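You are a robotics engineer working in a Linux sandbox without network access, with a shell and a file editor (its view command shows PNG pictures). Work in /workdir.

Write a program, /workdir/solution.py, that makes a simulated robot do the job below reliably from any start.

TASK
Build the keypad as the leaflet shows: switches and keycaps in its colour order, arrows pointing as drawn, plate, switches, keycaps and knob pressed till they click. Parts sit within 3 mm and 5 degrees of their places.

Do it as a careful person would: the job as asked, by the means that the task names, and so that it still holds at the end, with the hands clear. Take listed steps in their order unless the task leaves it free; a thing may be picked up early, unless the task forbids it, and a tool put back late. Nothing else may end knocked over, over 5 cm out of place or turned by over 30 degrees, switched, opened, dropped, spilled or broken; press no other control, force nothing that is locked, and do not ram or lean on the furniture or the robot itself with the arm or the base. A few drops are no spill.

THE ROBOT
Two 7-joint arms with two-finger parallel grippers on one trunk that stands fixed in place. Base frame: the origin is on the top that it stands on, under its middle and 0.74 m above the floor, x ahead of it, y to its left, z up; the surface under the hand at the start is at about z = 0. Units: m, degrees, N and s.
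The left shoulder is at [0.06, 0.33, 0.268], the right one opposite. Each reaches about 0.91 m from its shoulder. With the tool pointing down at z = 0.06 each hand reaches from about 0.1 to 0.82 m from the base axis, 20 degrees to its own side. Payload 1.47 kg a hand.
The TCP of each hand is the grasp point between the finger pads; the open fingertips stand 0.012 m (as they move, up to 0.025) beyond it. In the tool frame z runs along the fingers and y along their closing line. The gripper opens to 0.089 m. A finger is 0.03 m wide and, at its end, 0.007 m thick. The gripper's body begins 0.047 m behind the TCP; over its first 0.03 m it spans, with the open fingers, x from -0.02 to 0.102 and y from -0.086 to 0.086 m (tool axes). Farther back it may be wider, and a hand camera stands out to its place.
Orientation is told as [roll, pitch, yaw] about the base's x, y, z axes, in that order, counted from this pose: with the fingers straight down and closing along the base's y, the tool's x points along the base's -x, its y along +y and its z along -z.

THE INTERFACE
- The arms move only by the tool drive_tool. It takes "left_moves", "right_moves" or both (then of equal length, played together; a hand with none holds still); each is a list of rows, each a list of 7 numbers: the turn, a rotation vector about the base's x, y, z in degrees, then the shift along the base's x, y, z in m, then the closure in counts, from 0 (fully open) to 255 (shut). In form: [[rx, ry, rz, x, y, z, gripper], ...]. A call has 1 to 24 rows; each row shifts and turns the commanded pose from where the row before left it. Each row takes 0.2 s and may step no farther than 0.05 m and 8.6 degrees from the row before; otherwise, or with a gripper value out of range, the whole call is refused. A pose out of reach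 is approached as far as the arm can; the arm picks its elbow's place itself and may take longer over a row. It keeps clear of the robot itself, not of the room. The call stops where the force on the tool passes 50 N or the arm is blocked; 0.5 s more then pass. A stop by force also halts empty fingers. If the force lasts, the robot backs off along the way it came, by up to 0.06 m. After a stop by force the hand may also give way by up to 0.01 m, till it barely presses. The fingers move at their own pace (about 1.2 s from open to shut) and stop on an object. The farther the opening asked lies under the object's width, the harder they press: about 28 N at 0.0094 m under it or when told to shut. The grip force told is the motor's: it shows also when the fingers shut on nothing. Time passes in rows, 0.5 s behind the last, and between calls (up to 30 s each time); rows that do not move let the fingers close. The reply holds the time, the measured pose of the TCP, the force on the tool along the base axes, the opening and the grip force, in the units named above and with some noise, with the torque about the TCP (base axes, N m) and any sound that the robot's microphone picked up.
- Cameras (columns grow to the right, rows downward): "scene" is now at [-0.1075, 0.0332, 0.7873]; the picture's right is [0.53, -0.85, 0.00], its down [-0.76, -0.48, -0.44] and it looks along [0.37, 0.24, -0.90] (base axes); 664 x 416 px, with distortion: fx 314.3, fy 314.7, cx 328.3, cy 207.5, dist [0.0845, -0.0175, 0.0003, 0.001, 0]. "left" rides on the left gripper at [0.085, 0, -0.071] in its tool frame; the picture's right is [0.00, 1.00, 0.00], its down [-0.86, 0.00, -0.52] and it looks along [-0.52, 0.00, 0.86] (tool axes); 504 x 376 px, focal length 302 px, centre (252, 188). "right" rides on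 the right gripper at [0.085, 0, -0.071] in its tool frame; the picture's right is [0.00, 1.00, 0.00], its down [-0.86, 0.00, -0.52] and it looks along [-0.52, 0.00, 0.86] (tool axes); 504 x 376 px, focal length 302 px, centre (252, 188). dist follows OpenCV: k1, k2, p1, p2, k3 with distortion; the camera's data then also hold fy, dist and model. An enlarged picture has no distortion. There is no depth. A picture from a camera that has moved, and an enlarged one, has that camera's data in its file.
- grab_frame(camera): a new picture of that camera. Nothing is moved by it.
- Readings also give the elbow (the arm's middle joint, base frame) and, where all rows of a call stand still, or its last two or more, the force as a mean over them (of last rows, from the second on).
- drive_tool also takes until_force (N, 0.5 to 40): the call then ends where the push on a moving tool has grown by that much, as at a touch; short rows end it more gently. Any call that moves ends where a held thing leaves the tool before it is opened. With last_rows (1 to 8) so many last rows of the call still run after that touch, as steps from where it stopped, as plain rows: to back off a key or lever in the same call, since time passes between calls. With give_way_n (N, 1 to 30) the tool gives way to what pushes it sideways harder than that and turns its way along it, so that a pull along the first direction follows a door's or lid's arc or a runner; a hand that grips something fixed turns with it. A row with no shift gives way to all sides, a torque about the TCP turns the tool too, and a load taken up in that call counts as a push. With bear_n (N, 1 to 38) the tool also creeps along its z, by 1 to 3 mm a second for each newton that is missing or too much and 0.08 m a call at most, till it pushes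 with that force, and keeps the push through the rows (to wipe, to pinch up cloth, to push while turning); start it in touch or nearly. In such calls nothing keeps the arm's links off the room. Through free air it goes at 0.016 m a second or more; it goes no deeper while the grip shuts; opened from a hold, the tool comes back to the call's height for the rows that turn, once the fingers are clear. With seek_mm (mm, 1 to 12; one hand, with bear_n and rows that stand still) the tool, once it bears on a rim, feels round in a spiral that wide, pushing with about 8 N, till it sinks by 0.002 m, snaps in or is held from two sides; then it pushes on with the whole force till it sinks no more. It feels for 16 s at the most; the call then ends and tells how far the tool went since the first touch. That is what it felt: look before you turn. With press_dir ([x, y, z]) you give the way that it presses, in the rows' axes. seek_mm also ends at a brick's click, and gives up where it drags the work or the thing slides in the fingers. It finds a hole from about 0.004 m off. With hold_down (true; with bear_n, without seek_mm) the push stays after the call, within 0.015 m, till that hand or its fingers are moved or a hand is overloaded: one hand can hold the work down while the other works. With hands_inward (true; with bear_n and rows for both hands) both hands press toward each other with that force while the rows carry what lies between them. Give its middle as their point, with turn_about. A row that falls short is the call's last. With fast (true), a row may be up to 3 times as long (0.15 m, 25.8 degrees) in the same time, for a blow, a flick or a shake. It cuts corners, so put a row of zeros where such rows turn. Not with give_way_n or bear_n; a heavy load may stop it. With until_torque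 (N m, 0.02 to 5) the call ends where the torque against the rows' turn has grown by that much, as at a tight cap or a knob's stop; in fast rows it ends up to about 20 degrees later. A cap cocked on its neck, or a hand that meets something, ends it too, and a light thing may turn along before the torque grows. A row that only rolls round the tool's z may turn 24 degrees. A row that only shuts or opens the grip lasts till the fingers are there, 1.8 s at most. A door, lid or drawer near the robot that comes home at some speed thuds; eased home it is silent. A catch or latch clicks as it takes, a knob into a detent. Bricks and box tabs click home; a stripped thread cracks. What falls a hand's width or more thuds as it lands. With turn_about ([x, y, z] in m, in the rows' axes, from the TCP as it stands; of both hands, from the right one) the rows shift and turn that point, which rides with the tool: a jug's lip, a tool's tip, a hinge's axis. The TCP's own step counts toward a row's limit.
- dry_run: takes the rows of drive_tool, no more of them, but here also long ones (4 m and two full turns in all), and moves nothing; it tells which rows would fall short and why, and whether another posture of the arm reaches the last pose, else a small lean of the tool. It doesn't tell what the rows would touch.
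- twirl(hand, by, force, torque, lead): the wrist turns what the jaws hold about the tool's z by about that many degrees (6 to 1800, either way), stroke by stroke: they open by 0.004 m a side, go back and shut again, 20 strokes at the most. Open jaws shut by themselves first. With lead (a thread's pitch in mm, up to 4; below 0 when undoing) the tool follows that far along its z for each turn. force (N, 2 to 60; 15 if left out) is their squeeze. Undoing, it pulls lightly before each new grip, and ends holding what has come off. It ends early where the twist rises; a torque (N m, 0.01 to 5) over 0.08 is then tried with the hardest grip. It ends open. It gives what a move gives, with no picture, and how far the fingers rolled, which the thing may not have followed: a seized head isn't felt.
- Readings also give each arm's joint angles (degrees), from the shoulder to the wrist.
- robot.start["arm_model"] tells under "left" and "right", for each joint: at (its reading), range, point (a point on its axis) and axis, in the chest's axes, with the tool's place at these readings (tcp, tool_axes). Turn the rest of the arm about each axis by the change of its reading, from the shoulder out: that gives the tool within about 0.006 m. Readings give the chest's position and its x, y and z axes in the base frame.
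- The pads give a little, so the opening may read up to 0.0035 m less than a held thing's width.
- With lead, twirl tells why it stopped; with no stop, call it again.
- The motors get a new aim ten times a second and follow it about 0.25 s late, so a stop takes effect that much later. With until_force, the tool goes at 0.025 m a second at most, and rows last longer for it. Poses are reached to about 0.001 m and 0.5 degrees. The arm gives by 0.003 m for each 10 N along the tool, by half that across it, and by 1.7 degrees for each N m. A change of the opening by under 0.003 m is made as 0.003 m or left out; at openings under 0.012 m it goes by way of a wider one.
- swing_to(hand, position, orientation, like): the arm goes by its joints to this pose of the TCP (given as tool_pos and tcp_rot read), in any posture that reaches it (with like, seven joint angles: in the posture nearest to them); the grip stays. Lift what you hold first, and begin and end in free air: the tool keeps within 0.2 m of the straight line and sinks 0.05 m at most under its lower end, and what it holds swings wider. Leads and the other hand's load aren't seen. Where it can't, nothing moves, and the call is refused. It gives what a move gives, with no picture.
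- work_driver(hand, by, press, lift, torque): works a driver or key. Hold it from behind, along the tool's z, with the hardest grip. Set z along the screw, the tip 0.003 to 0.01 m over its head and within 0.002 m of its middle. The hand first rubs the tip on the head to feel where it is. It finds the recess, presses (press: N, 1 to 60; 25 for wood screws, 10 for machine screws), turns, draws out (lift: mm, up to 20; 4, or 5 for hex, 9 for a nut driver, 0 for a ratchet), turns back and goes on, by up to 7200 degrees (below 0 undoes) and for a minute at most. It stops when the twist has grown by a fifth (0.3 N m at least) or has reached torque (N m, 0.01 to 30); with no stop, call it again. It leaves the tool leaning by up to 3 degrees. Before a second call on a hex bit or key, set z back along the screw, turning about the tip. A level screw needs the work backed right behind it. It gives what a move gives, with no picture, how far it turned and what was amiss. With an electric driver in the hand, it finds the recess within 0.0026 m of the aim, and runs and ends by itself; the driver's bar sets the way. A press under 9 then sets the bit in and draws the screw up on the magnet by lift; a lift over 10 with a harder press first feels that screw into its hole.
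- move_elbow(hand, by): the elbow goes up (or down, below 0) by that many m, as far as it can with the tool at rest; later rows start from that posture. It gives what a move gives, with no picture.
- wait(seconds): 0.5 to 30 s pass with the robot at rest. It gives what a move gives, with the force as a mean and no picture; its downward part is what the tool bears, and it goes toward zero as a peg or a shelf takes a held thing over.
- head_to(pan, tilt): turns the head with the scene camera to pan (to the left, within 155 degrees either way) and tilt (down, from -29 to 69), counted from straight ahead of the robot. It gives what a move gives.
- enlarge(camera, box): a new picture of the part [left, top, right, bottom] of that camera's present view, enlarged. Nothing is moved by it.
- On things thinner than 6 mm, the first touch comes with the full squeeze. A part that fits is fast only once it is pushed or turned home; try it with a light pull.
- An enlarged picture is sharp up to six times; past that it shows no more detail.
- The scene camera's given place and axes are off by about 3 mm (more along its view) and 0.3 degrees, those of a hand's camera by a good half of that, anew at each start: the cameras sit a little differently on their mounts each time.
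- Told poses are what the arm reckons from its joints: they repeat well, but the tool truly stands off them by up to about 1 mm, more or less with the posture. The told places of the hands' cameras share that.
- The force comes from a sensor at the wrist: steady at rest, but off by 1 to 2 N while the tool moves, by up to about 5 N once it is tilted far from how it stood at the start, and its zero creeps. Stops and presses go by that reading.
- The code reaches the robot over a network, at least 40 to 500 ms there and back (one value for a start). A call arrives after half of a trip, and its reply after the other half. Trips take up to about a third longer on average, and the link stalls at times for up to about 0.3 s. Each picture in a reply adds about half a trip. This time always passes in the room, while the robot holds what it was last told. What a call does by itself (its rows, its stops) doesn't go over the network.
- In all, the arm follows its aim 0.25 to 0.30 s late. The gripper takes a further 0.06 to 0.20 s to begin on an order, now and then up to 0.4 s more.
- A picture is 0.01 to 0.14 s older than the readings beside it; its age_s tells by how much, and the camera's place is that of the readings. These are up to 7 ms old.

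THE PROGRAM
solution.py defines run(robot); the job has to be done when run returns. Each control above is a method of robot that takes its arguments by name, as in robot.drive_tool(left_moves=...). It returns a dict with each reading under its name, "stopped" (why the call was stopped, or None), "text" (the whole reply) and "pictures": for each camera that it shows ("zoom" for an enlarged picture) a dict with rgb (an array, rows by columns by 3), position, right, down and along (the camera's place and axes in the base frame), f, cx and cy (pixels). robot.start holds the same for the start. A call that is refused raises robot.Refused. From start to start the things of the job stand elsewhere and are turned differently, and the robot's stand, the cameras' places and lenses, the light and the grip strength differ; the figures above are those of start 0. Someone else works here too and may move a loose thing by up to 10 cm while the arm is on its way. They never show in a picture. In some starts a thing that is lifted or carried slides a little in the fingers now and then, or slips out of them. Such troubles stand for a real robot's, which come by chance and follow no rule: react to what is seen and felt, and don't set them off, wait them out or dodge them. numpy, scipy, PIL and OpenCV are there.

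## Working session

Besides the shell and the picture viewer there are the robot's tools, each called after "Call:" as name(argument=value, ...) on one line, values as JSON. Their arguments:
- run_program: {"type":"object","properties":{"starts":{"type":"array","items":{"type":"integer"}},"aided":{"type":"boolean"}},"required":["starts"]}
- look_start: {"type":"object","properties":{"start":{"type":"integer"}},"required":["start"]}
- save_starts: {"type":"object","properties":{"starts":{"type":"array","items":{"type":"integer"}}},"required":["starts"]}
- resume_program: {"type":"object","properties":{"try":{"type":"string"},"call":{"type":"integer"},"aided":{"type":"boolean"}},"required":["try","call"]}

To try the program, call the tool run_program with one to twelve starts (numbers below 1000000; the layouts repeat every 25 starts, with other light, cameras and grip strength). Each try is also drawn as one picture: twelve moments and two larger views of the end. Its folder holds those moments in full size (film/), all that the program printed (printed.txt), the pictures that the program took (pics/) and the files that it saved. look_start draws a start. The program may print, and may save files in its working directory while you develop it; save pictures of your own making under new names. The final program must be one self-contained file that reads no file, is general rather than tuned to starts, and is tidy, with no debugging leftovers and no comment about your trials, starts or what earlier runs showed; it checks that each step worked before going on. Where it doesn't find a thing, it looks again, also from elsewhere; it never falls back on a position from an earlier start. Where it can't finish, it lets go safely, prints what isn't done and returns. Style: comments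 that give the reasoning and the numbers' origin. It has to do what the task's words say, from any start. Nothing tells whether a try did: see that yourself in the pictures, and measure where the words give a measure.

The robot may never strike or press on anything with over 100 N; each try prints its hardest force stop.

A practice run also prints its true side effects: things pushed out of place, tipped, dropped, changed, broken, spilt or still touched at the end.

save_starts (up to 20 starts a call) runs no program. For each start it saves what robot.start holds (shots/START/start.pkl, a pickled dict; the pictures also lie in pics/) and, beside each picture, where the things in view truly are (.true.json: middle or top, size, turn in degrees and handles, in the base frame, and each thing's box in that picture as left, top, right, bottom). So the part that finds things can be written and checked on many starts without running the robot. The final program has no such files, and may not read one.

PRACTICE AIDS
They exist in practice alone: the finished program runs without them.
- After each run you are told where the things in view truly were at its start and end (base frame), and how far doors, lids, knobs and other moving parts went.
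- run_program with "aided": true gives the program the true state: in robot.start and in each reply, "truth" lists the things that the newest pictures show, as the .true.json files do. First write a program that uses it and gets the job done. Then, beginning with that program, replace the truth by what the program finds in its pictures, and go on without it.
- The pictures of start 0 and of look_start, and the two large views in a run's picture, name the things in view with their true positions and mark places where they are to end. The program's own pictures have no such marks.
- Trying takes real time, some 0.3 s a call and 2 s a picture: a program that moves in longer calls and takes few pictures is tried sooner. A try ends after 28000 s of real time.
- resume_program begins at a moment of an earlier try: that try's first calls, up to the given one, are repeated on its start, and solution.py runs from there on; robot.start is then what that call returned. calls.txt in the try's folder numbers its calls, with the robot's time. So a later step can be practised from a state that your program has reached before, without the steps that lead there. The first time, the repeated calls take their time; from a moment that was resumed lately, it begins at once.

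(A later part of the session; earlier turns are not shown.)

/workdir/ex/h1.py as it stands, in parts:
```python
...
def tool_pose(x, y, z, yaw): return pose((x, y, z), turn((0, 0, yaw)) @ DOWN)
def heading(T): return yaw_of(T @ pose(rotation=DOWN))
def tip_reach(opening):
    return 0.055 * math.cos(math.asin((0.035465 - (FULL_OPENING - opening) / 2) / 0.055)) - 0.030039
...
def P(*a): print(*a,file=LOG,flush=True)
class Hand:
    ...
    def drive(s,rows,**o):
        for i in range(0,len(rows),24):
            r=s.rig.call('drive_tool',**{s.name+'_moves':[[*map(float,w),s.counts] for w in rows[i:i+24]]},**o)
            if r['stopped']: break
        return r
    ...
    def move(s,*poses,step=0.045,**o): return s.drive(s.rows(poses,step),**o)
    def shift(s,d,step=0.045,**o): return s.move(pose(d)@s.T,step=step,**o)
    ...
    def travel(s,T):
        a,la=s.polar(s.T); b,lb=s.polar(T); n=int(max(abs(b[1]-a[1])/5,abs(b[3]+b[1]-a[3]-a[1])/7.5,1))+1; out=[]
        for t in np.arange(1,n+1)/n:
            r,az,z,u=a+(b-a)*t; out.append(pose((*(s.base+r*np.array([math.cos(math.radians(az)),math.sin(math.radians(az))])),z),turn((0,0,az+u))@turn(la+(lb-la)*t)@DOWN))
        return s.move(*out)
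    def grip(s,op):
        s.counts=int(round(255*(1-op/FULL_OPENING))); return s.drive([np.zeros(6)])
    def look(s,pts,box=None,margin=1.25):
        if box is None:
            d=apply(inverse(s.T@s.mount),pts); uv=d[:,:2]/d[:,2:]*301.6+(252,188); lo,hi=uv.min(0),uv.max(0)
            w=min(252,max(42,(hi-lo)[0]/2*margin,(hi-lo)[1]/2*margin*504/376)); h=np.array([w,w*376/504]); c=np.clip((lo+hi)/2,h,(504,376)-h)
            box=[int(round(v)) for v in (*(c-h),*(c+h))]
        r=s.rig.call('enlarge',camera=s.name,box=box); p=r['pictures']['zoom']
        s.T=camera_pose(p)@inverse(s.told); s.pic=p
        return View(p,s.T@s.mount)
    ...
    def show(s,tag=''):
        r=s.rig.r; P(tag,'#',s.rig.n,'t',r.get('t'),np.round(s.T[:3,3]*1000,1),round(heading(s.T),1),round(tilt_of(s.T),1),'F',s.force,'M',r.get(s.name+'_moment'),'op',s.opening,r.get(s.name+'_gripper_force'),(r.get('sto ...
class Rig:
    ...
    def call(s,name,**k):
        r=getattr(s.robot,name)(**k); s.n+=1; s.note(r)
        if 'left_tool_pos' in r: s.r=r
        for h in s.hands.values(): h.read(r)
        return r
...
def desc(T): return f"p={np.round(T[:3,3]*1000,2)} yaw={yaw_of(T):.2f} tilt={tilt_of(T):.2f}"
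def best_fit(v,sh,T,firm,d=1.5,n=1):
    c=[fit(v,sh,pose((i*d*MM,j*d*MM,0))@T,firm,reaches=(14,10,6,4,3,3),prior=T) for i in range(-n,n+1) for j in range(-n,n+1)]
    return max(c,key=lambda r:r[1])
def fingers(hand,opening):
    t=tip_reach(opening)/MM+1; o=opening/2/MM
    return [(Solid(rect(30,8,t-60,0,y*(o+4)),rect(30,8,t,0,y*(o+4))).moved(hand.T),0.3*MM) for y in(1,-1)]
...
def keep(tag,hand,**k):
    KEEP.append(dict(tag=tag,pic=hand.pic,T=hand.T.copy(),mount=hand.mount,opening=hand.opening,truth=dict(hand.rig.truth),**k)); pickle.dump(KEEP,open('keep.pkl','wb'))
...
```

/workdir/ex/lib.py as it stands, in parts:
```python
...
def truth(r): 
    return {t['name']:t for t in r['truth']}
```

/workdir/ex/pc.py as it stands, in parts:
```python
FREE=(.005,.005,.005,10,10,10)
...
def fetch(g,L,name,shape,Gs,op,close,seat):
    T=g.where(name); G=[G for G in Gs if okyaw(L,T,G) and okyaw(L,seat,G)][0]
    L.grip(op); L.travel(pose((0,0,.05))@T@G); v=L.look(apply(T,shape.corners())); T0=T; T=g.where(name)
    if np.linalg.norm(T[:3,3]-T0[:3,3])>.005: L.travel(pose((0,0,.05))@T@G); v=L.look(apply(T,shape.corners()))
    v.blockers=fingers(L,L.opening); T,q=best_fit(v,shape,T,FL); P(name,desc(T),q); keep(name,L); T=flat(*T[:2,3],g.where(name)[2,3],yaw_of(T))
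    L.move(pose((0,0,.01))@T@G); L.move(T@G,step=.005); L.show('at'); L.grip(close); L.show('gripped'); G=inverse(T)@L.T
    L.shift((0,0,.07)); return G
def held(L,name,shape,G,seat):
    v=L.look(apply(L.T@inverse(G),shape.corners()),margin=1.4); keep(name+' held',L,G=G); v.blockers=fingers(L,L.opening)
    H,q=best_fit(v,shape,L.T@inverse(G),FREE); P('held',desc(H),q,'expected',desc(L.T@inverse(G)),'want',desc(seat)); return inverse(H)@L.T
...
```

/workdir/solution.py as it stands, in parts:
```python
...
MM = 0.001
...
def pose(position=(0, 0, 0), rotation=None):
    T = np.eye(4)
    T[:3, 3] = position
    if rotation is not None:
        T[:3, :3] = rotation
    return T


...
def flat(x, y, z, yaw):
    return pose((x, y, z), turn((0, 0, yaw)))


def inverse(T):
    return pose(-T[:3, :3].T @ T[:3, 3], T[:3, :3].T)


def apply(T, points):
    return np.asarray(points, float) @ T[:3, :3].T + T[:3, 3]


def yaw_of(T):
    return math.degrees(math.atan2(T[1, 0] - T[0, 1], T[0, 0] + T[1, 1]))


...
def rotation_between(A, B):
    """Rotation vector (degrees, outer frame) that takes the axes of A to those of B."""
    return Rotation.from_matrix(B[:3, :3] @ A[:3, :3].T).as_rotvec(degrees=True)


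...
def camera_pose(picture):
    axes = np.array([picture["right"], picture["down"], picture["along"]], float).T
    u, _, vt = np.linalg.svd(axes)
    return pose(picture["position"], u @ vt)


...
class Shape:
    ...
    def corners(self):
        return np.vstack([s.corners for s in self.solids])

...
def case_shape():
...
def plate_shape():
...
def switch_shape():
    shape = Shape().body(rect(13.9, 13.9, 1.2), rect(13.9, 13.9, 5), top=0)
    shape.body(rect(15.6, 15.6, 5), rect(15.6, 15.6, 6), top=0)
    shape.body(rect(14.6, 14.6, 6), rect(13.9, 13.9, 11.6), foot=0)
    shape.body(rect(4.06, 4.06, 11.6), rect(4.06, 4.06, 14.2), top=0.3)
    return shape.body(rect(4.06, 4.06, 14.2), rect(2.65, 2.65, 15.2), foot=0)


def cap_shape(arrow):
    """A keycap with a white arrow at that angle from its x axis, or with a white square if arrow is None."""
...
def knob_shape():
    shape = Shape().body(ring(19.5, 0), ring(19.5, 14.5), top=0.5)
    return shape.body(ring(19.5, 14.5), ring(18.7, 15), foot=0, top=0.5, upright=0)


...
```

```bash
cd /workdir && cat > ex/p4.py <<'E'
def run(robot):
    g=Rig(robot); L=g.hands['left']
    np.set_printoptions(suppress=True)
    rng=np.random.default_rng(0)
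    for T in (tool_pose(.36,.18,.1,21),tool_pose(.25,.2,.1,140)):
        L.travel(T); ref=L.T.copy(); cmd=np.zeros(3)
        def go(rows,tag,**o):
            L.drive([(0,0,0,*(np.array(r)*MM)) for r in rows],**o); cmd[:]+=np.sum(rows,0)
            if tag: P(tag,np.round((L.T[:3,3]-ref[:3,3])/MM-cmd,1),np.round(rotation_between(ref,L.T),2))
        for tag,rows,o in (('1x10',[(0,0,-10)],{}),('5x2',[(0,0,-2)]*5,{}),('10x1',[(0,0,-1)]*10,{}),('2x5uf',[(0,0,-5)]*2,dict(until_force=10)),('20x.5',[(0,0,-.5)]*20,{})):
            for k in range(4):
                d=rng.uniform(-1,1,2); go([(*d,10)],None); go(rows,tag,**o)
        for k in range(8):
            d=rng.uniform(-.6,.6,2); go([(*d,3),(0,0,-3)],'wig3')
        for k in range(8):
            d=rng.uniform(-.6,.6,2); go([(*d,-2.4)],'step2.4')
        for k in range(6):
            d=rng.uniform(-.6,.6,2); go([(*d,4)],'up4')
E
cat src/[a-d]*.py ex/h1.py ex/pc.py ex/p4.py > solution.py
```

```text
(no output)
```

Call:
resume_program(try="013_start8", call=59)

```text
start 8: the program ran to its end; ended at 291 s after 127 calls; force stops 0; side effects: none; picture: runs/015_start8/film.png
truly, at the start (base frame, m): keypad case middle [0.359, 0.181, 0.01], turned -159.0 degrees; keypad board middle [0.238, 0.153, 0.01], turned -67.0 degrees; switch plate middle [0.328, 0.018, 0.017], turned -87.0 degrees; red key switch middle [0.185, -0.02, 0.008], turned 98.0 degrees; green keycap middle [0.122, 0.256, 0.006], turned -96.0 degrees; orange keycap middle [0.412, 0.304, 0.01], turned 21.0 degrees; purple keycap middle [0.2, 0.241, 0.006], turned -95.0 degrees; teal keycap middle [0.404, 0.375, 0.012], turned -106.0 degrees; volume knob middle [0.172, 0.06, 0.008], turned -92.0 degrees; leaflet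 middle [0.567, 0.134, 0.133], turned -90.0 degrees; plate holder middle [0.328, 0.018, 0.007], turned -87.0 degrees; switch holder middle [0.301, 0.375, 0.003], turned -93.0 degrees; phone case pack middle [0.798, -0.034, 0.248], turned -90.0 degrees; scrap tray middle [0.36, -0.19, 0.013], turned -90.0 degrees; earphone pack middle [0.787, -0.187, 0.248], turned -90.0 degrees; holder pack middle [0.8, -0.034, 0.488], turned -90.0 degrees
truly, at the end (base frame, m): keypad case middle [0.359, 0.181, 0.01], turned -159.0 degrees; keypad board middle [0.36, 0.18, 0.022], turned -159.0 degrees; switch plate middle [0.36, 0.181, 0.02], turned -159.0 degrees; red key switch middle [0.185, -0.02, 0.008], turned 98.0 degrees; brown key switch middle [0.28, 0.385, 0.014], turned 89.0 degrees; green keycap middle [0.122, 0.256, 0.006], turned -96.0 degrees; orange keycap middle [0.412, 0.304, 0.01], turned 21.0 degrees; purple keycap middle [0.2, 0.241, 0.006], turned -95.0 degrees; volume knob middle [0.172, 0.06, 0.008], turned -92.0 degrees; switch holder middle [0.301, 0.375, 0.003], turned -93.0 degrees; plate holder middle [0.328, 0.018, 0.007], turned -87.0 degrees; scrap tray middle [0.36, -0.19, 0.013], turned -90.0 degrees; new lens middle [0.25, -0.23, 0.012], turned -90.0 degrees; leaflet middle [0.567, 0.134, 0.133], turned -90.0 degrees; leaflet middle [0.599, -0.4, 0.133], turned -90.0 degrees; clear dome middle [0.395, -0.503, 0.026], turned -90.0 degrees
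```

```bash
cd /workdir && cat $(ls -d runs/* | tail -1)/log.txt | cut -c1-220 | pr -2 -t -w 130
```

```text
1x10 [-0.2  0.5	 0.2] [-0.  -0.	  0.1]				 1x10 [0.4 0.  0. ] [ 0.06  0.08 -0.2 ]
1x10 [-0.5  0.5	 0.1] [-0.  -0.	  0.1]				 1x10 [ 0.   0.5 -1. ] [ 0.13  0.15 -0.2 ]
1x10 [-0.1  0.6	 0.4] [-0.  -0.	  0.1]				 1x10 [ 0.   0.4 -0.2] [ 0.06  0.08 -0.2 ]
1x10 [-0.3  0.5	 0.1] [-0.  -0.	  0.1]				 1x10 [-0.3  0.3 -0.1] [ 0.06  0.08 -0.2 ]
5x2 [-0.1  0.2 -0.4] [-0.  -0.	 0.1]				 5x2 [ 0.2 -0.2 -0.2] [ 0.06  0.08 -0.2 ]
5x2 [-0.   0.5 -0.1] [-0.  -0.	 0.1]				 5x2 [0.5 0.1 0. ] [ 0.06  0.08 -0.2 ]
5x2 [ 0.3  0.4 -0.3] [-0.  -0.	 0.1]				 5x2 [ 0.7 -0.3 -0.1] [ 0.06  0.08 -0.2 ]
5x2 [-0.4  0.4	0. ] [-0.  -0.	 0.1]				 5x2 [ 0.7  0.	-0.7] [ 0.06  0.08 -0.2 ]
10x1 [-0.2  0.6	 0.4] [-0.  -0.	  0.1]				 10x1 [ 0.5  0.5 -0.2] [ 0.06  0.08 -0.2 ]
10x1 [-0.1  0.5	 0.2] [-0.  -0.	  0.1]				 10x1 [ 0.6 -0.2 -0.3] [ 0.06  0.08 -0.2 ]
10x1 [0.5 0.4 0. ] [-0.	 -0.   0.1]				 10x1 [ 0.5 -0.1 -0.1] [ 0.06  0.08 -0.2 ]
10x1 [-0.   0.1 -0.4] [-0.  -0.	  0.1]				 10x1 [ 0.5 -0.	 -1.1] [ 0.06  0.08 -0.2 ]
2x5uf [-0.   0.4 -0.5] [0.09 0.04 0.1 ]				 2x5uf [-0.2 -0.3 -0.8] [ 0.06	0.08 -0.2 ]
2x5uf [-0.3  0.4  0.3] [-0.  -0.   0.1]				 2x5uf [ 0.4  0.2 -0.5] [ 0.06	0.08 -0.2 ]
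2x5uf [0.1 0.4 0.5] [-0.  -0.	0.1]				 2x5uf [ 0.5 -0.2 -0.3] [ 0.06	0.08 -0.2 ]
2x5uf [0.2 0.4 0.2] [-0.  -0.	0.1]				 2x5uf [-0.1 -0.1 -0.2] [ 0.06	0.08 -0.2 ]
20x.5 [-0.3  0.7 -0.2] [-0.  -0.   0.1]				 20x.5 [0.3 0.1 0.1] [ 0.06  0.08 -0.2 ]
20x.5 [-0.3  0.5 -0.2] [-0.  -0.   0.1]				 20x.5 [ 0.3  0.2 -0.7] [ 0.06	0.08 -0.2 ]
20x.5 [-0.2  0.5 -0.5] [-0.  -0.   0.1]				 20x.5 [ 0.1  0.4 -0.5] [ 0.06	0.08 -0.2 ]
20x.5 [ 0.1  0.7 -0.2] [-0.  -0.   0.1]				 20x.5 [ 0.2 -0.1  0. ] [ 0.06	0.08 -0.2 ]
wig3 [0.3 0.7 0.1] [-0.	 -0.   0.1]				 wig3 [ 0.3  0.2 -0.4] [ 0.06  0.08 -0.2 ]
wig3 [ 0.5  0.5 -0.1] [-0.  -0.	  0.1]				 wig3 [ 0.1  0.3 -0.2] [ 0.06  0.08 -0.2 ]
wig3 [0.6 0.3 0. ] [-0.	 -0.   0.1]				 wig3 [-0.   0.1 -0.1] [ 0.06  0.08 -0.2 ]
wig3 [ 0.   0.3 -0.2] [-0.  -0.	  0.1]				 wig3 [ 0.4  0.2 -0.4] [ 0.06  0.08 -0.2 ]
wig3 [ 0.2  0.4 -0.1] [-0.  -0.	  0.1]				 wig3 [ 0.3 -0.1 -0.1] [ 0.06  0.08 -0.2 ]
wig3 [ 0.7  0.2 -0.2] [-0.  -0.	  0.1]				 wig3 [ 0.3  0.3 -0.4] [ 0.06  0.08 -0.2 ]
wig3 [0.4 0.4 0.3] [-0.	 -0.   0.1]				 wig3 [ 0.7  0.4 -0.1] [-0.01  0.14 -0.1 ]
wig3 [-0.1  0.6	 0.4] [-0.  -0.	  0.1]				 wig3 [ 0.3  0.1 -0.2] [ 0.06  0.08 -0.2 ]
step2.4 [-0.1  0.8  0.6] [-0.  -0.   0.1]			 step2.4 [0.1 0.  0.2] [ 0.06  0.08 -0.2 ]
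step2.4 [-0.2  0.   0.6] [-0.  -0.   0.1]			 step2.4 [ 0.1	0.2 -0.8] [-0.01  0.14 -0.2 ]
step2.4 [ 0.   0.4 -0.5] [-0.  -0.   0.1]			 step2.4 [ 0.3 -0.3 -0.2] [ 0.06  0.08 -0.2 ]
step2.4 [ 0.3  0.5 -0.1] [-0.  -0.   0.1]			 step2.4 [ 0.3	0.5 -0.2] [ 0.06  0.08 -0.2 ]
step2.4 [-0.2  0.6  0.3] [-0.  -0.   0.1]			 step2.4 [ 0.4 -0.  -0.2] [ 0.06  0.08 -0.2 ]
step2.4 [0.2 0.9 0.6] [-0.  -0.	  0.1]				 step2.4 [ 0.4	0.  -0.8] [ 0.06  0.08 -0.2 ]
step2.4 [0.6 1.	 0.4] [-0.  -0.	  0.1]				 step2.4 [-0.1 -0.7 -0.2] [ 0.06  0.08 -0.2 ]
step2.4 [0.5 0.6 0.5] [-0.  -0.	  0.1]				 step2.4 [ 0.7 -0.  -0.3] [ 0.06  0.08 -0.2 ]
up4 [0.4 0.2 0.5] [ 0.04 -0.09	0.1 ]				 up4 [ 0.  -0.4	 0.1] [-0.  -0.	 -0.2]
up4 [0.2 0.2 0.4] [ 0.04 -0.09	0.1 ]				 up4 [ 0.6  0.6 -0. ] [-0.  -0.	 -0.2]
up4 [0.5 0.8 0.4] [ 0.04 -0.09	0.1 ]				 up4 [ 0.5 -0.3	 0. ] [ 0.06  0.08 -0.2 ]
up4 [-0.1  0.1	0.3] [-0.  -0.	 0.1]				 up4 [ 0.4 -0.2	 0.1] [-0.  -0.	 -0.2]
up4 [0.7 0.8 0.3] [ 0.04 -0.09	0.1 ]				 up4 [-0.3 -0.1 -0.3] [ 0.06  0.08 -0.2 ]
up4 [0.1 0.5 0.3] [ 0.04 -0.09	0.1 ]				 up4 [-0.2 -0.1 -0.1] [-0.  -0.	 -0.2]
```

```bash
cd /workdir && python3 - <<'E'
import numpy as np,re
import matplotlib; matplotlib.use('Agg'); import matplotlib.pyplot as plt
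rng=np.random.default_rng(0)
L=[np.array(re.search(r'\[(.*?)\]',l)[1].split(),float) for l in open('runs/015_start8/log.txt')]
i=0; fig,ax=plt.subplots(2,3,figsize=(15,9))
for row,yaw in enumerate((21,140)):
    cmd=np.zeros(3); M=[];C=[]
    for k in range(20): cmd[:2]+=rng.uniform(-1,1,2); M.append(cmd+L[i]); C.append(cmd.copy()); i+=1
    for dz,n in ((0,8),(-2.4,8),(4,6)):
        for k in range(n): cmd[:2]+=rng.uniform(-.6,.6,2); cmd[2]+=dz; M.append(cmd+L[i]); C.append(cmd.copy()); i+=1
    M=np.array(M);C=np.array(C)
    ax[row,0].plot(M[:,0],M[:,1],'o-',lw=.3); ax[row,0].set_aspect('equal'); ax[row,0].grid()
    ax[row,1].plot(M[:,0],'o-');ax[row,1].plot(C[:,0],'x-');ax[row,2].plot(M[:,1],'o-');ax[row,2].plot(C[:,1],'x-')
plt.tight_layout(); plt.savefig('v/a.png',dpi=80)
E
```

```text
Traceback (most recent call last):
  File "<stdin>", line 2, in <module>
ModuleNotFoundError: No module named 'matplotlib'
```

View /workdir/v/a.png

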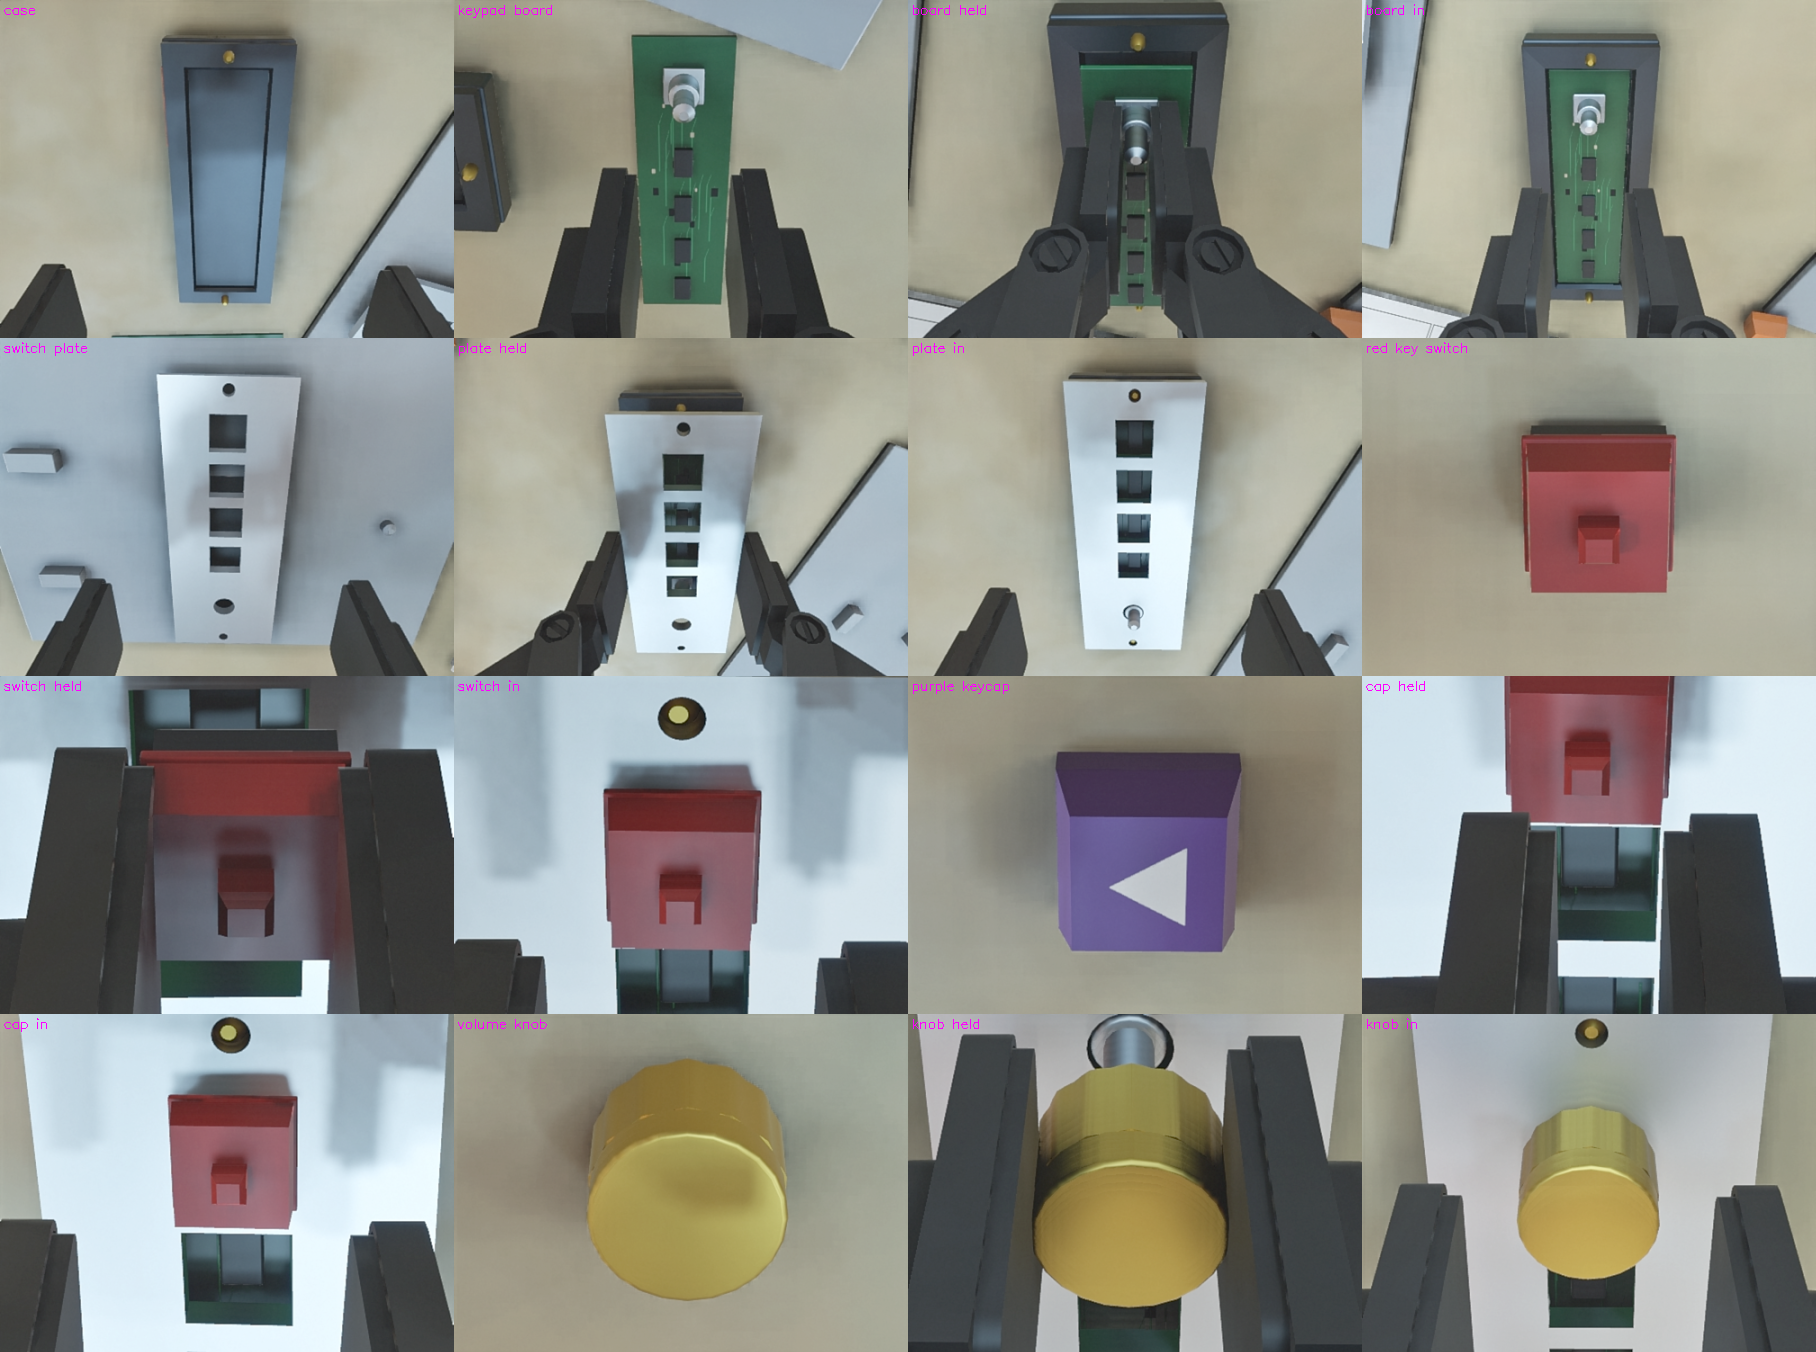

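```bash
cd /workdir && python3 - <<'E'
import numpy as np,re
np.set_printoptions(suppress=True,precision=1,linewidth=200)
rng=np.random.default_rng(0)
L=[np.array(re.search(r'\[(.*?)\]',l)[1].split(),float) for l in open('runs/015_start8/log.txt')]
i=0
for row,yaw in enumerate((21,140)):
    cmd=np.zeros(3); M=[];C=[]
    for k in range(20): cmd[:2]+=rng.uniform(-1,1,2); M.append(cmd+L[i]); C.append(cmd.copy()); i+=1
    for dz,n in ((0,8),(-2.4,8),(4,6)):
        for k in range(n): cmd[:2]+=rng.uniform(-.6,.6,2); cmd[2]+=dz; M.append(cmd+L[i]); C.append(cmd.copy()); i+=1
    M=np.array(M);C=np.array(C); a=np.radians(yaw); R=np.array([[np.cos(a),np.sin(a),0],[-np.sin(a),np.cos(a),0],[0,0,1]])
    for nm,Q in (('base',np.eye(3)),('tool',R)):
        for k in range(3 if nm=='base' else 2): print(nm,k,(M@Q.T)[:,k])
    print()
E
```

```text
base 0 [ 0.1 -1.1 -0.1 -0.1  0.2  0.9  1.9  1.7  2.6  2.3  2.   1.8  2.   2.7  3.5  4.   2.8  2.8  2.9  4.   4.3  4.6  4.6  3.7  3.4  4.2  4.4  3.7  3.6  3.2  3.3  3.1  2.4  2.4  2.6  2.7  2.5  2.3  2.8
  2.7  3.8  3.2]
base 1 [ 0.  -0.9 -0.   0.4  0.9  0.2 -0.8 -1.4 -1.2 -1.4 -2.3 -2.3 -2.2 -1.2 -0.9 -1.2 -0.4 -1.  -0.2 -0.3 -0.5 -0.9 -0.7 -0.5 -0.  -0.5 -0.8 -1.1 -0.5 -1.8 -1.8 -1.6 -1.3 -0.5 -0.9 -0.7 -0.6 -0.7  0.5
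 -0.2  0.5  0.5]
base 2 [  0.2   0.1   0.4   0.1  -0.4  -0.1  -0.3   0.    0.4   0.2   0.   -0.4  -0.5   0.3   0.5   0.2  -0.2  -0.2  -0.5  -0.2   0.1  -0.1   0.   -0.2  -0.1  -0.2   0.3   0.4  -1.8  -4.2  -7.7  -9.7 -11.7
 -13.8 -16.4 -18.7 -14.7 -10.8  -6.8  -2.9   1.1   5.1]
tool 0 [ 0.1 -1.4 -0.1  0.   0.5  0.9  1.5  1.1  2.   1.7  1.   0.9  1.1  2.1  2.9  3.3  2.4  2.3  2.6  3.7  3.9  4.   4.1  3.3  3.2  3.8  3.8  3.1  3.2  2.3  2.4  2.3  1.7  2.1  2.2  2.2  2.1  1.9  2.8
  2.4  3.7  3.2]
tool 1 [ 0.  -0.5  0.   0.4  0.8 -0.1 -1.4 -2.  -2.  -2.2 -2.8 -2.8 -2.8 -2.1 -2.1 -2.5 -1.4 -1.9 -1.2 -1.7 -2.  -2.5 -2.3 -1.8 -1.2 -2.  -2.4 -2.3 -1.8 -2.9 -2.9 -2.6 -2.1 -1.3 -1.7 -1.7 -1.5 -1.5 -0.5
 -1.2 -0.9 -0.7]

base 0 [ 0.2  0.3 -0.5  0.  -0.4  0.8  0.3  1.1  0.9  1.6  1.   0.9 -0.7  0.1  0.6  0.6  1.8  2.5  2.   3.   2.8  3.1  2.5  3.   3.3  3.1  3.8  4.   3.9  4.3  4.4  3.8  3.8  3.2  2.2  2.7  2.6  3.6  3.4
  3.3  2.9  2.7]
base 1 [0.5 1.8 2.2 3.  3.3 4.5 5.  6.  5.9 6.1 6.2 7.2 7.4 6.9 5.6 5.7 5.  4.3 4.3 3.9 3.9 3.7 3.2 3.4 3.2 3.5 3.7 3.3 3.3 3.1 3.1 4.2 4.1 4.  3.5 4.4 3.6 4.  3.  3.7 3.6 4. ]
base 2 [  0.   -1.   -0.2  -0.1  -0.2   0.   -0.1  -0.7  -0.2  -0.3  -0.1  -1.1  -0.8  -0.5  -0.3  -0.2   0.1  -0.7  -0.5   0.   -0.4  -0.2  -0.1  -0.4  -0.1  -0.4  -0.1  -0.2  -2.2  -5.6  -7.4  -9.8 -12.2
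 -15.2 -17.  -19.5 -15.1 -11.2  -7.2  -3.1   0.5   4.7]
tool 0 [ 0.1  1.   1.8  1.9  2.4  2.2  3.   3.   3.1  2.7  3.2  4.   5.3  4.4  3.1  3.2  1.8  0.8  1.3  0.2  0.4  0.   0.1 -0.1 -0.5 -0.1 -0.5 -1.  -0.8 -1.3 -1.4 -0.2 -0.3  0.1  0.5  0.7  0.3 -0.2 -0.6
 -0.1  0.1  0.5]
tool 1 [-0.5 -1.6 -1.3 -2.3 -2.2 -4.  -4.1 -5.3 -5.1 -5.7 -5.4 -6.1 -5.2 -5.4 -4.7 -4.7 -5.  -4.9 -4.6 -5.  -4.8 -4.8 -4.1 -4.6 -4.6 -4.6 -5.3 -5.1 -5.  -5.1 -5.1 -5.7 -5.6 -5.1 -4.1 -5.1 -4.4 -5.4 -4.5
 -4.9 -4.6 -4.8]
```

```bash
cd /workdir && cat > ex/p5.py <<'E'
def press(L,T,top=44):
    L.move(pose((0,0,.012))@T); L.move(pose((0,0,.005))@T); r=L.shift((0,0,-.012),step=.002,until_force=3); L.show('touch')
    while L.force[2]<top-4:
        f=L.force; r=L.drive([(0,0,0,f[0]*.0001-.0000,f[1]*.0001,-.0015)]); L.show('push')
        if r['stopped'] or r.get('heard'): break
    L.drive([(0,0,0,0,0,.02)])
def capture(L,G,seat,z0,offs):
    for o in offs:
        S=seat@pose((o[0]*MM,o[1]*MM,0)); L.move(pose((0,0,z0+.004))@S@G); L.move(pose((0,0,z0))@S@G); a=inverse(seat)@L.T@inverse(G)
        L.shift((0,0,-.012),step=.002,until_force=6); b=inverse(seat)@L.T@inverse(G)
        P('capture',o,np.round(a[:3,3]/MM,1),'->',np.round(b[:3,3]/MM,1),L.force,L.opening); L.drive([(0,0,0,0,0,z0-b[2,3]+.003)])
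def run(robot):
    np.set_printoptions(suppress=True)
    g=Rig(robot); L=g.hands['left']; K=pickle.load(open('/workdir/runs/013_start8/keep.pkl','rb')); L.mount=K[0]['mount']; L.told=inverse(K[0]['T'])@camera_pose(K[0]['pic']); g.truth.update(K[6]['truth'])
    C=flat(.35998,.18026,0,-159.4)
    L.grip(0); press(L,C@tool_pose(.0025,0,.022+.0243,0))
    L.grip(.07); L.move(C@tool_pose(0,0,.095,0)); v=L.look(apply(C,case_shape().corners())); keep('plate in',L)
    H,q=best_fit(v,plate_shape(),C@flat(0,0,.016,0),FREE); P('plate',desc(H),q); C=flat(*H[:2,3],0,yaw_of(H))
    g.truth['blue key switch']=dict(centre=[.337,.437,.014],foot_top_z=[.006,.021],yaw=-159); g.truth['teal keycap']=dict(centre=[.404,.375,.012],foot_top_z=[.006,.017],yaw=-106)
    sh=switch_shape(); seat=C@flat(-.026,0,.016,0)
    G=fetch(g,L,'blue key switch',sh,[tool_pose(.005,0,.0063+tip_reach(.014),a) for a in(0,180)],.028,.005,seat)
    L.travel(pose((0,0,.05))@seat@G); L.move(pose((0,0,.012))@seat@G); held(L,'switch',sh,G,seat)
    capture(L,G,seat,.007,[(.8,0),(-.8,0),(0,.8),(1.3,0),(0,-1.3),(-1.8,0),(0,0)])
    held(L,'switch',sh,G,seat); L.shift((0,0,-.015),step=.002,until_force=8); L.show('in'); P(desc(L.T@inverse(G)))
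    L.grip(.022); L.shift((0,0,.03)); v=L.look(apply(seat,sh.corners()),margin=2); keep('switch loose',L); v.blockers=fingers(L,L.opening); H,q=best_fit(v,sh,seat,FREE); P('switch',desc(H),q)
    L.grip(0); press(L,seat@tool_pose(0,0,.0162+.0243,heading(L.T)-yaw_of(seat)))
    L.grip(.03); v=L.look(apply(seat,sh.corners()),margin=2); keep('switch in',L); v.blockers=fingers(L,L.opening); H,q=best_fit(v,sh,seat,FREE); P('switch',desc(H),q,g.truth['blue key switch']); L.shift((0,0,.04))
    sh=cap_shape(90); seat=flat(*H[:2,3],.0276,yaw_of(C))
    G=fetch(g,L,'teal keycap',sh,[tool_pose(.0065,0,.0008+tip_reach(.018),a) for a in(0,180)],.032,.009,seat)
    L.travel(pose((0,0,.05))@seat@G); L.move(pose((0,0,.012))@seat@G); held(L,'cap',sh,G,seat)
    capture(L,G,seat,.006,[(0,0),(.8,0),(-.8,0),(0,.8),(1.3,0),(0,-1.3),(-1.8,0),(0,0)])
    held(L,'cap',sh,G,seat); L.shift((0,0,-.015),step=.002,until_force=6); L.show('in'); P(desc(L.T@inverse(G)))
    L.grip(.026); L.shift((0,0,.03)); v=L.look(apply(seat,sh.corners()),margin=2); keep('cap loose',L); v.blockers=fingers(L,L.opening); H,q=best_fit(v,sh,seat,FREE); P('cap',desc(H),q)
    L.grip(0); press(L,seat@tool_pose(0,0,.012+.0243,heading(L.T)-yaw_of(seat)))
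    L.grip(.03); v=L.look(apply(seat,sh.corners()),margin=2); keep('cap in',L); v.blockers=fingers(L,L.opening); H,q=best_fit(v,sh,seat,FREE); P('cap',desc(H),q,g.truth['teal keycap']); L.shift((0,0,.04))
E
cat src/[a-d]*.py ex/h1.py ex/pc.py ex/p5.py > solution.py
```

```text
(no output)
```

Call:
resume_program(try="013_start8", call=59, aided=true)

```text
start 8: the program ran to its end; ended at 270 s after 142 calls; force stops 0; side effects: none; picture: runs/016_start8/film.png
truly, at the start (base frame, m): keypad case middle [0.359, 0.181, 0.01], turned -159.0 degrees; keypad board middle [0.238, 0.153, 0.01], turned -67.0 degrees; switch plate middle [0.328, 0.018, 0.017], turned -87.0 degrees; red key switch middle [0.185, -0.02, 0.008], turned 98.0 degrees; green keycap middle [0.122, 0.256, 0.006], turned -96.0 degrees; orange keycap middle [0.412, 0.304, 0.01], turned 21.0 degrees; purple keycap middle [0.2, 0.241, 0.006], turned -95.0 degrees; teal keycap middle [0.404, 0.375, 0.012], turned -106.0 degrees; volume knob middle [0.172, 0.06, 0.008], turned -92.0 degrees; leaflet middle [0.567, 0.134, 0.133], turned -90.0 degrees; plate holder middle [0.328, 0.018, 0.007], turned -87.0 degrees; switch holder middle [0.301, 0.375, 0.003], turned -93.0 degrees; phone case pack middle [0.798, -0.034, 0.248], turned -90.0 degrees; scrap tray middle [0.36, -0.19, 0.013], turned -90.0 degrees; earphone pack middle [0.787, -0.187, 0.248], turned -90.0 degrees; holder pack middle [0.8, -0.034, 0.488], turned -90.0 degrees
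truly, at the end (base frame, m): keypad case middle [0.359, 0.18, 0.01], turned -159.0 degrees; keypad board middle [0.359, 0.18, 0.022], turned -159.0 degrees; switch plate middle [0.359, 0.18, 0.019], turned -159.0 degrees; red key switch middle [0.185, -0.02, 0.008], turned 98.0 degrees; blue key switch middle [0.383, 0.19, 0.024], turned -159.0 degrees; brown key switch middle [0.28, 0.385, 0.014], turned 89.0 degrees; green keycap middle [0.122, 0.256, 0.006], turned -96.0 degrees; orange keycap middle [0.412, 0.304, 0.01], turned 21.0 degrees; purple keycap middle [0.2, 0.241, 0.006], turned -95.0 degrees; teal keycap middle [0.383, 0.189, 0.033], turned -159.0 degrees; volume knob middle [0.172, 0.06, 0.008], turned -92.0 degrees; leaflet middle [0.567, 0.134, 0.133], turned -90.0 degrees; plate holder middle [0.328, 0.018, 0.007], turned -87.0 degrees; switch holder middle [0.301, 0.375, 0.003], turned -93.0 degrees; scrap tray middle [0.36, -0.19, 0.013], turned -90.0 degrees; new lens middle [0.25, -0.23, 0.012], turned -90.0 degrees
```

```bash
cd /workdir && cat $(ls -d runs/* | tail -1)/log.txt | cut -c1-240
```

```text
touch # 4 t 96.2 [358.2 179.3  46.7] -159.5 0.1 F [0.1 0.  0.5] M [0.02, 0.03, 0.01] op 0.0 22.6 stopped in row 5 (left hand): the force on the tool changed by as much []
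push # 5 t 97.2 [358.3 179.2  46.7] -159.5 0.1 F [-0.6 -0.1  2.9] M [0.05, 0.02, 0.01] op 0.0 22.2  []
push # 6 t 98.3 [358.4 179.1  46.6] -159.5 0.1 F [-2.9  1.   8.2] M [0.06, 0.11, 0.03] op 0.0 21.7  []
push # 7 t 99.4 [358.4 179.1  46.6] -159.5 0.1 F [-3.9 -0.2 10.8] M [0.01, 0.1, 0.03] op 0.0 22.6  []
push # 8 t 100.5 [358.6 179.1  46.5] -159.1 0.2 F [-3.3  1.8 14.8] M [0.09, 0.11, -0.07] op 0.0 21.9  []
push # 9 t 101.5 [358.5 179.1  46.5] -159.1 0.2 F [-4.9  2.4 18. ] M [0.07, 0.15, -0.01] op 0.0 22.3  []
push # 10 t 102.6 [358.6 179.1  46.4] -159.2 0.3 F [-6.6  1.4 22.9] M [0.06, 0.22, 0.0] op 0.0 21.4  []
push # 11 t 103.7 [358.5 179.1  46.4] -159.2 0.3 F [-5.4  2.7 24.6] M [0.13, 0.24, -0.03] op 0.0 21.8  []
push # 12 t 104.8 [358.5 179.1  46.3] -159.2 0.2 F [-8.   4.  30.4] M [0.12, 0.23, -0.04] op 0.0 22.1  []
push # 13 t 105.9 [358.5 179.1  46.3] -159.2 0.4 F [-6.6  3.3 31.3] M [0.13, 0.2, -0.02] op 0.0 22.0  []
push # 14 t 107.0 [358.  179.5  45.4] -159.1 0.4 F [-7.5  4.1 33.7] M [0.12, 0.22, -0.02] op 0.0 22.5  [('heard', 'snap')]
plate p=[359.73 180.2   15.67] yaw=-159.42 tilt=0.18 0.9503594004152072
blue key switch p=[336.83 436.64   5.16] yaw=-159.81 tilt=0.17 0.8571987495053439
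at # 23 t 119.8 [332.2 434.8  36.3] -159.9 0.1 F [ 0.2  0.4 -0.2] M [-0.06, 0.02, 0.01] op 0.0284 0.1  []
gripped # 24 t 121.5 [332.  434.7  36.4] -159.8 0.1 F [-0.04  0.02  0.37] M [0.01, 0.0, 0.01] op 0.0145 24.8  []
held p=[384.63 188.91  26.63] yaw=-158.73 tilt=1.16 0.8235017349407482 expected p=[384.26 189.39  26.93] yaw=-159.35 tilt=0.18 want p=[384.07 189.33  16.  ] yaw=-159.42 tilt=0.00
capture (0.8, 0) [ 0.5 -0.   7.1] -> [ 0.2 -0.4  1.3] [0.  0.2 0.7] 0.0145
capture (-0.8, 0) [-1.3  0.3  7.2] -> [-1.   0.3  5.3] [ 0.  -0.1  0.1] 0.0145
capture (0, 0.8) [-0.2  0.2  7.3] -> [ 0.1 -0.   4.3] [-0.2  0.   0. ] 0.0145
capture (1.3, 0) [ 0.8 -0.   7.5] -> [ 0.7 -0.3  1.4] [0.6 0.1 1. ] 0.0145
capture (0, -1.3) [-0.4 -0.4  6.5] -> [ 0.5 -0.2  1.3] [ 0.  -0.1  0.9] 0.0145
capture (-1.8, 0) [-1.   0.2  7. ] -> [-2.1 -0.   5. ] [-0.1 -0.2  0.3] 0.0145
capture (0, 0) [-0.2  0.   6.9] -> [0.  0.2 4.5] [-0.3  0.   0.2] 0.0145
held p=[384.71 188.5   25.88] yaw=-158.52 tilt=1.32 0.8227254577394107 expected p=[384.36 189.02  26.27] yaw=-159.29 tilt=0.19 want p=[384.07 189.33  16.  ] yaw=-159.42 tilt=0.00
in # 58 t 165.0 [379.5 187.2  51.3] -159.3 0.1 F [0.1 0.  0.1] M [0.01, 0.04, 0.01] op 0.0145 24.3 stopped in row 6 (left hand): the force on the tool changed by as much []
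p=[384.31 189.18  20.9 ] yaw=-159.31 tilt=0.00
switch p=[384.26 189.26  17.43] yaw=-160.64 tilt=0.51 0.7843051265460949
touch # 65 t 173.6 [383.9 189.5  56.8] -159.3 0.4 F [ 0.  -0.1  0.5] M [0.02, 0.0, 0.01] op 0.0 22.1 stopped in row 5 (left hand): the force on the tool changed by as much []
push # 66 t 174.6 [384.1 189.4  56.7] -159.3 0.4 F [-0.4  0.1  2.7] M [0.01, 0.01, 0.01] op 0.0 21.8  []
push # 67 t 175.8 [384.3 189.3  56.4] -159.3 0.4 F [-2.4  0.5  7.7] M [0.08, 0.09, 0.01] op 0.0 21.9  []
push # 68 t 176.8 [384.2 189.1  56.2] -159.3 0.4 F [-2.2  1.8  9.7] M [0.04, 0.08, 0.02] op 0.0 21.4  []
push # 69 t 177.9 [384.4 189.2  56. ] -159.3 0.5 F [-2.8  1.  11.5] M [0.05, 0.1, 0.01] op 0.0 21.8  []
push # 70 t 179.0 [384.  189.4  55.2] -159.3 0.4 F [-4.2  1.6 14.5] M [0.0, 0.13, 0.02] op 0.0 22.2  [('heard', 'snap')]
switch p=[383.3  189.12  15.22] yaw=-159.50 tilt=0.43 0.7996180342975904 {'name': 'blue key switch', 'centre': [0.384, 0.19, 0.024], 'size': [0.016, 0.016, 0.015], 'yaw': -159.0, 'tilt': 0, 'foot_top_z': [0.016, 0.031]}
teal keycap p=[404.7  375.43   7.32] yaw=-106.04 tilt=0.17 0.9187726340218608
at # 79 t 190.8 [403.  369.5  32.3] -106.2 0.1 F [ 0.2 -0.2  0.2] M [0.02, 0.03, 0.02] op 0.0327 0.1  []
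gripped # 80 t 192.4 [403.  369.3  32.4] -106.3 0.1 F [ 0.22 -0.09 -0.04] M [0.0, 0.03, 0.02] op 0.0182 21.1  []
held p=[383.99 189.1   40.94] yaw=-160.03 tilt=1.23 0.8571410992203736 expected p=[383.65 189.14  39.52] yaw=-159.36 tilt=0.37 want p=[383.3  189.12  27.6 ] yaw=-159.42 tilt=0.00
capture (0, 0) [ 0.7 -0.6  6. ] -> [-0.8 -0.3 -0.2] [0.6 0.4 0.7] 0.0182
capture (0.8, 0) [ 0.6 -0.7  5.9] -> [-0.5 -0.2  0.1] [2.5 1.  0.3] 0.0182
capture (-0.8, 0) [-0.2 -0.1  5.5] -> [-0.9 -0.2 -0.2] [0.1 0.3 0.4] 0.0182
capture (0, 0.8) [-0.1  1.1  6.3] -> [-1.2  0.6  1.9] [0.4 0.5 0.5] 0.0182
capture (1.3, 0) [ 1.4 -0.1  6.2] -> [0.6 0.4 2.2] [2.1 1.2 1.2] 0.0182
capture (0, -1.3) [-0.2 -1.   6.2] -> [-0.5 -0.4 -0.1] [0.1 0.  0.6] 0.0182
capture (-1.8, 0) [-1.9 -0.3  5.5] -> [-1.3  0.1  1.6] [-0.1 -0.5  0.4] 0.0182
capture (0, 0) [ 0.3 -0.6  5.8] -> [-0.5 -0.1 -0.2] [0.2 0.2 0.8] 0.0182
held p=[384.05 189.33  37.32] yaw=-160.00 tilt=0.43 0.8615843070039906 expected p=[383.65 189.42  35.78] yaw=-159.41 tilt=0.27 want p=[383.3  189.12  27.6 ] yaw=-159.42 tilt=0.00
in # 118 t 242.8 [377.6 187.2  53.8] -159.6 0.3 F [0.2 0.3 0.9] M [-0.01, 0.02, 0.02] op 0.0182 20.7 stopped in row 8 (left hand): the force on the tool changed by as much []
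p=[383.63 189.49  27.42] yaw=-159.34 tilt=0.22
cap p=[384.12 189.09  28.63] yaw=-159.99 tilt=0.20 0.8913543601610542
touch # 125 t 251.4 [383.7 188.9  63.2] -159.7 0.2 F [0.2 0.2 0.7] M [-0.02, 0.05, 0.02] op 0.0 22.0 stopped in row 5 (left hand): the force on the tool changed by as much []
push # 126 t 252.5 [383.8 188.9  63.1] -159.7 0.2 F [-0.6  0.1  2.6] M [0.01, 0.05, 0.01] op 0.0 22.1  []
push # 127 t 253.6 [384.  188.8  63. ] -159.7 0.2 F [-2.8  1.   7.8] M [0.05, 0.11, -0.01] op 0.0 21.9  []
push # 128 t 254.7 [384.  188.7  63. ] -159.7 0.2 F [-2.4  2.3  9.9] M [0.08, 0.1, 0.01] op 0.0 21.9  []
push # 129 t 255.7 [384.1 188.8  62.9] -159.8 0.3 F [-3.8  1.5 14.3] M [0.03, 0.19, -0.01] op 0.0 21.5  []
push # 130 t 256.8 [384.2 188.8  62.9] -159.8 0.3 F [-4.7  1.9 17.2] M [0.05, 0.22, -0.03] op 0.0 21.5  []
push # 131 t 257.9 [384.1 188.7  62.8] -159.7 0.3 F [-5.4  3.6 21.1] M [0.06, 0.21, -0.02] op 0.0 22.0  []
push # 132 t 259.0 [384.1 188.8  62.8] -159.8 0.4 F [-5.9  2.6 22.8] M [0.01, 0.21, -0.03] op 0.0 22.1  []
push # 133 t 260.1 [384.  188.8  62.7] -159.8 0.5 F [-6.1  2.  26.9] M [0.05, 0.22, -0.04] op 0.0 22.2  []
push # 134 t 261.1 [384.  188.8  62.7] -159.8 0.5 F [-6.5  2.5 29.1] M [0.02, 0.28, -0.03] op 0.0 21.8  []
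push # 135 t 262.2 [384.  188.7  62.4] -159.8 0.7 F [-7.8  3.9 34.1] M [0.08, 0.29, -0.05] op 0.0 22.1  []
push # 136 t 263.3 [383.9 188.8  62.4] -159.8 0.8 F [-7.4  2.9 35.3] M [0.03, 0.28, -0.04] op 0.0 22.1  []
push # 137 t 264.3 [383.8 188.7  62.4] -159.8 0.9 F [-6.6  3.8 36.8] M [0.08, 0.27, -0.04] op 0.0 22.0  []
push # 138 t 265.4 [383.8 188.8  62.4] -159.8 0.9 F [-8.2  3.1 41.4] M [0.04, 0.31, -0.03] op 0.0 22.3  []
cap p=[384.1  189.07  28.7 ] yaw=-159.74 tilt=0.33 0.8779352949727262 {'name': 'teal keycap', 'centre': [0.383, 0.189, 0.033], 'size': [0.018, 0.018, 0.011], 'yaw': -159.0, 'tilt': 0, 'foot_top_z': [0.028, 0.039]}
```

```bash
cd /workdir && sed -i "s/        if 'left_tool_pos' in r: s.r=r/        if 'left_tool_pos' in r: s.r=r\n        if r.get('heard'): P('HEARD',s.n,r['heard'])/" ex/h1.py && cat > ex/p6.py <<'E'
def press(L,T,top=44):
    L.move(pose((0,0,.012))@T); L.move(pose((0,0,.005))@T); r=L.shift((0,0,-.012),step=.002,until_force=3); L.show('touch')
    while L.force[2]<top-4:
        f=L.force; r=L.drive([(0,0,0,f[0]*.0001-.0000,f[1]*.0001,-.0015)]); L.show('push')
        if r['stopped'] or r.get('heard'): break
    L.drive([(0,0,0,0,0,.02)])
def run(robot):
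    np.set_printoptions(suppress=True)
    g=Rig(robot); L=g.hands['left']; K=pickle.load(open('/workdir/runs/013_start8/keep.pkl','rb')); L.mount=K[0]['mount']; L.told=inverse(K[0]['T'])@camera_pose(K[0]['pic']); g.truth.update(K[6]['truth'])
    L.counts=229
    sh=cap_shape(90); seat=flat(.3834,.1892,.0276,-159.4); G=tool_pose(.006,0,.0008+tip_reach(.018)+.0013,0)
    L.shift((0,0,.07)); L.travel(pose((0,0,.05))@seat@G); L.move(pose((0,0,.012))@seat@G); held(L,'cap',sh,G,seat)
    L.move(pose((0,0,.006))@seat@G)
    for i in range(7):
        L.drive([(0,0,0,0,0,-.0012)]); L.show('in'); P(desc(L.T@inverse(G)))
        if L.force[2]>2: break
    L.grip(.026); L.shift((0,0,.03)); v=L.look(apply(seat,sh.corners()),margin=2); keep('cap loose',L); v.blockers=fingers(L,L.opening); H,q=best_fit(v,sh,seat,FREE); P('cap',desc(H),q,g.truth['teal keycap'])
    L.grip(0); press(L,seat@tool_pose(0,0,.012+.0243,heading(L.T)-yaw_of(seat)),30)
    L.grip(.03); v=L.look(apply(seat,sh.corners()),margin=2); keep('cap in',L); v.blockers=fingers(L,L.opening); H,q=best_fit(v,sh,seat,FREE); P('cap',desc(H),q,g.truth['teal keycap']); L.shift((0,0,.04))
    C=flat(.3594,.1802,0,-159.4); g.truth['volume knob']=dict(centre=[.172,.06,.008],foot_top_z=[0,.015],yaw=-92)
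    sh=knob_shape(); seat=C@flat(.04,0,.023,0)
    G=fetch(g,L,'volume knob',sh,[tool_pose(.0,0,.004+tip_reach(.019),a) for a in(0,180)],.034,.009,seat)
    L.travel(pose((0,0,.05))@seat@G); L.move(pose((0,0,.018))@seat@G); held(L,'knob',sh,G,seat); L.move(pose((0,0,.011))@seat@G)
    for i in range(12):
        L.drive([(0,0,0,0,0,-.0012)]); L.show('in'); P(desc(L.T@inverse(G)))
        if L.force[2]>8: break
    L.grip(.03); L.shift((0,0,.03)); v=L.look(apply(seat,sh.corners()),margin=2); keep('knob loose',L); P(g.truth['volume knob'])
    L.grip(0); press(L,seat@tool_pose(0,0,.018+.0243,heading(L.T)-yaw_of(seat)))
    L.grip(.03); v=L.look(apply(seat,sh.corners()),margin=2); keep('knob in',L); P(g.truth['volume knob']); L.shift((0,0,.04))
E
cat src/[a-d]*.py ex/h1.py ex/pc.py ex/p6.py > solution.py; sed -n 138,141p runs/016_start8/calls.txt; head -3 runs/016_start8/calls.txt
```

```text
138 190.8 s drive_tool
139 192.4 s drive_tool
140 193.7 s drive_tool
141 196.2 s drive_tool
1 5.2 s drive_tool
2 10.9 s drive_tool
3 11.2 s enlarge
```

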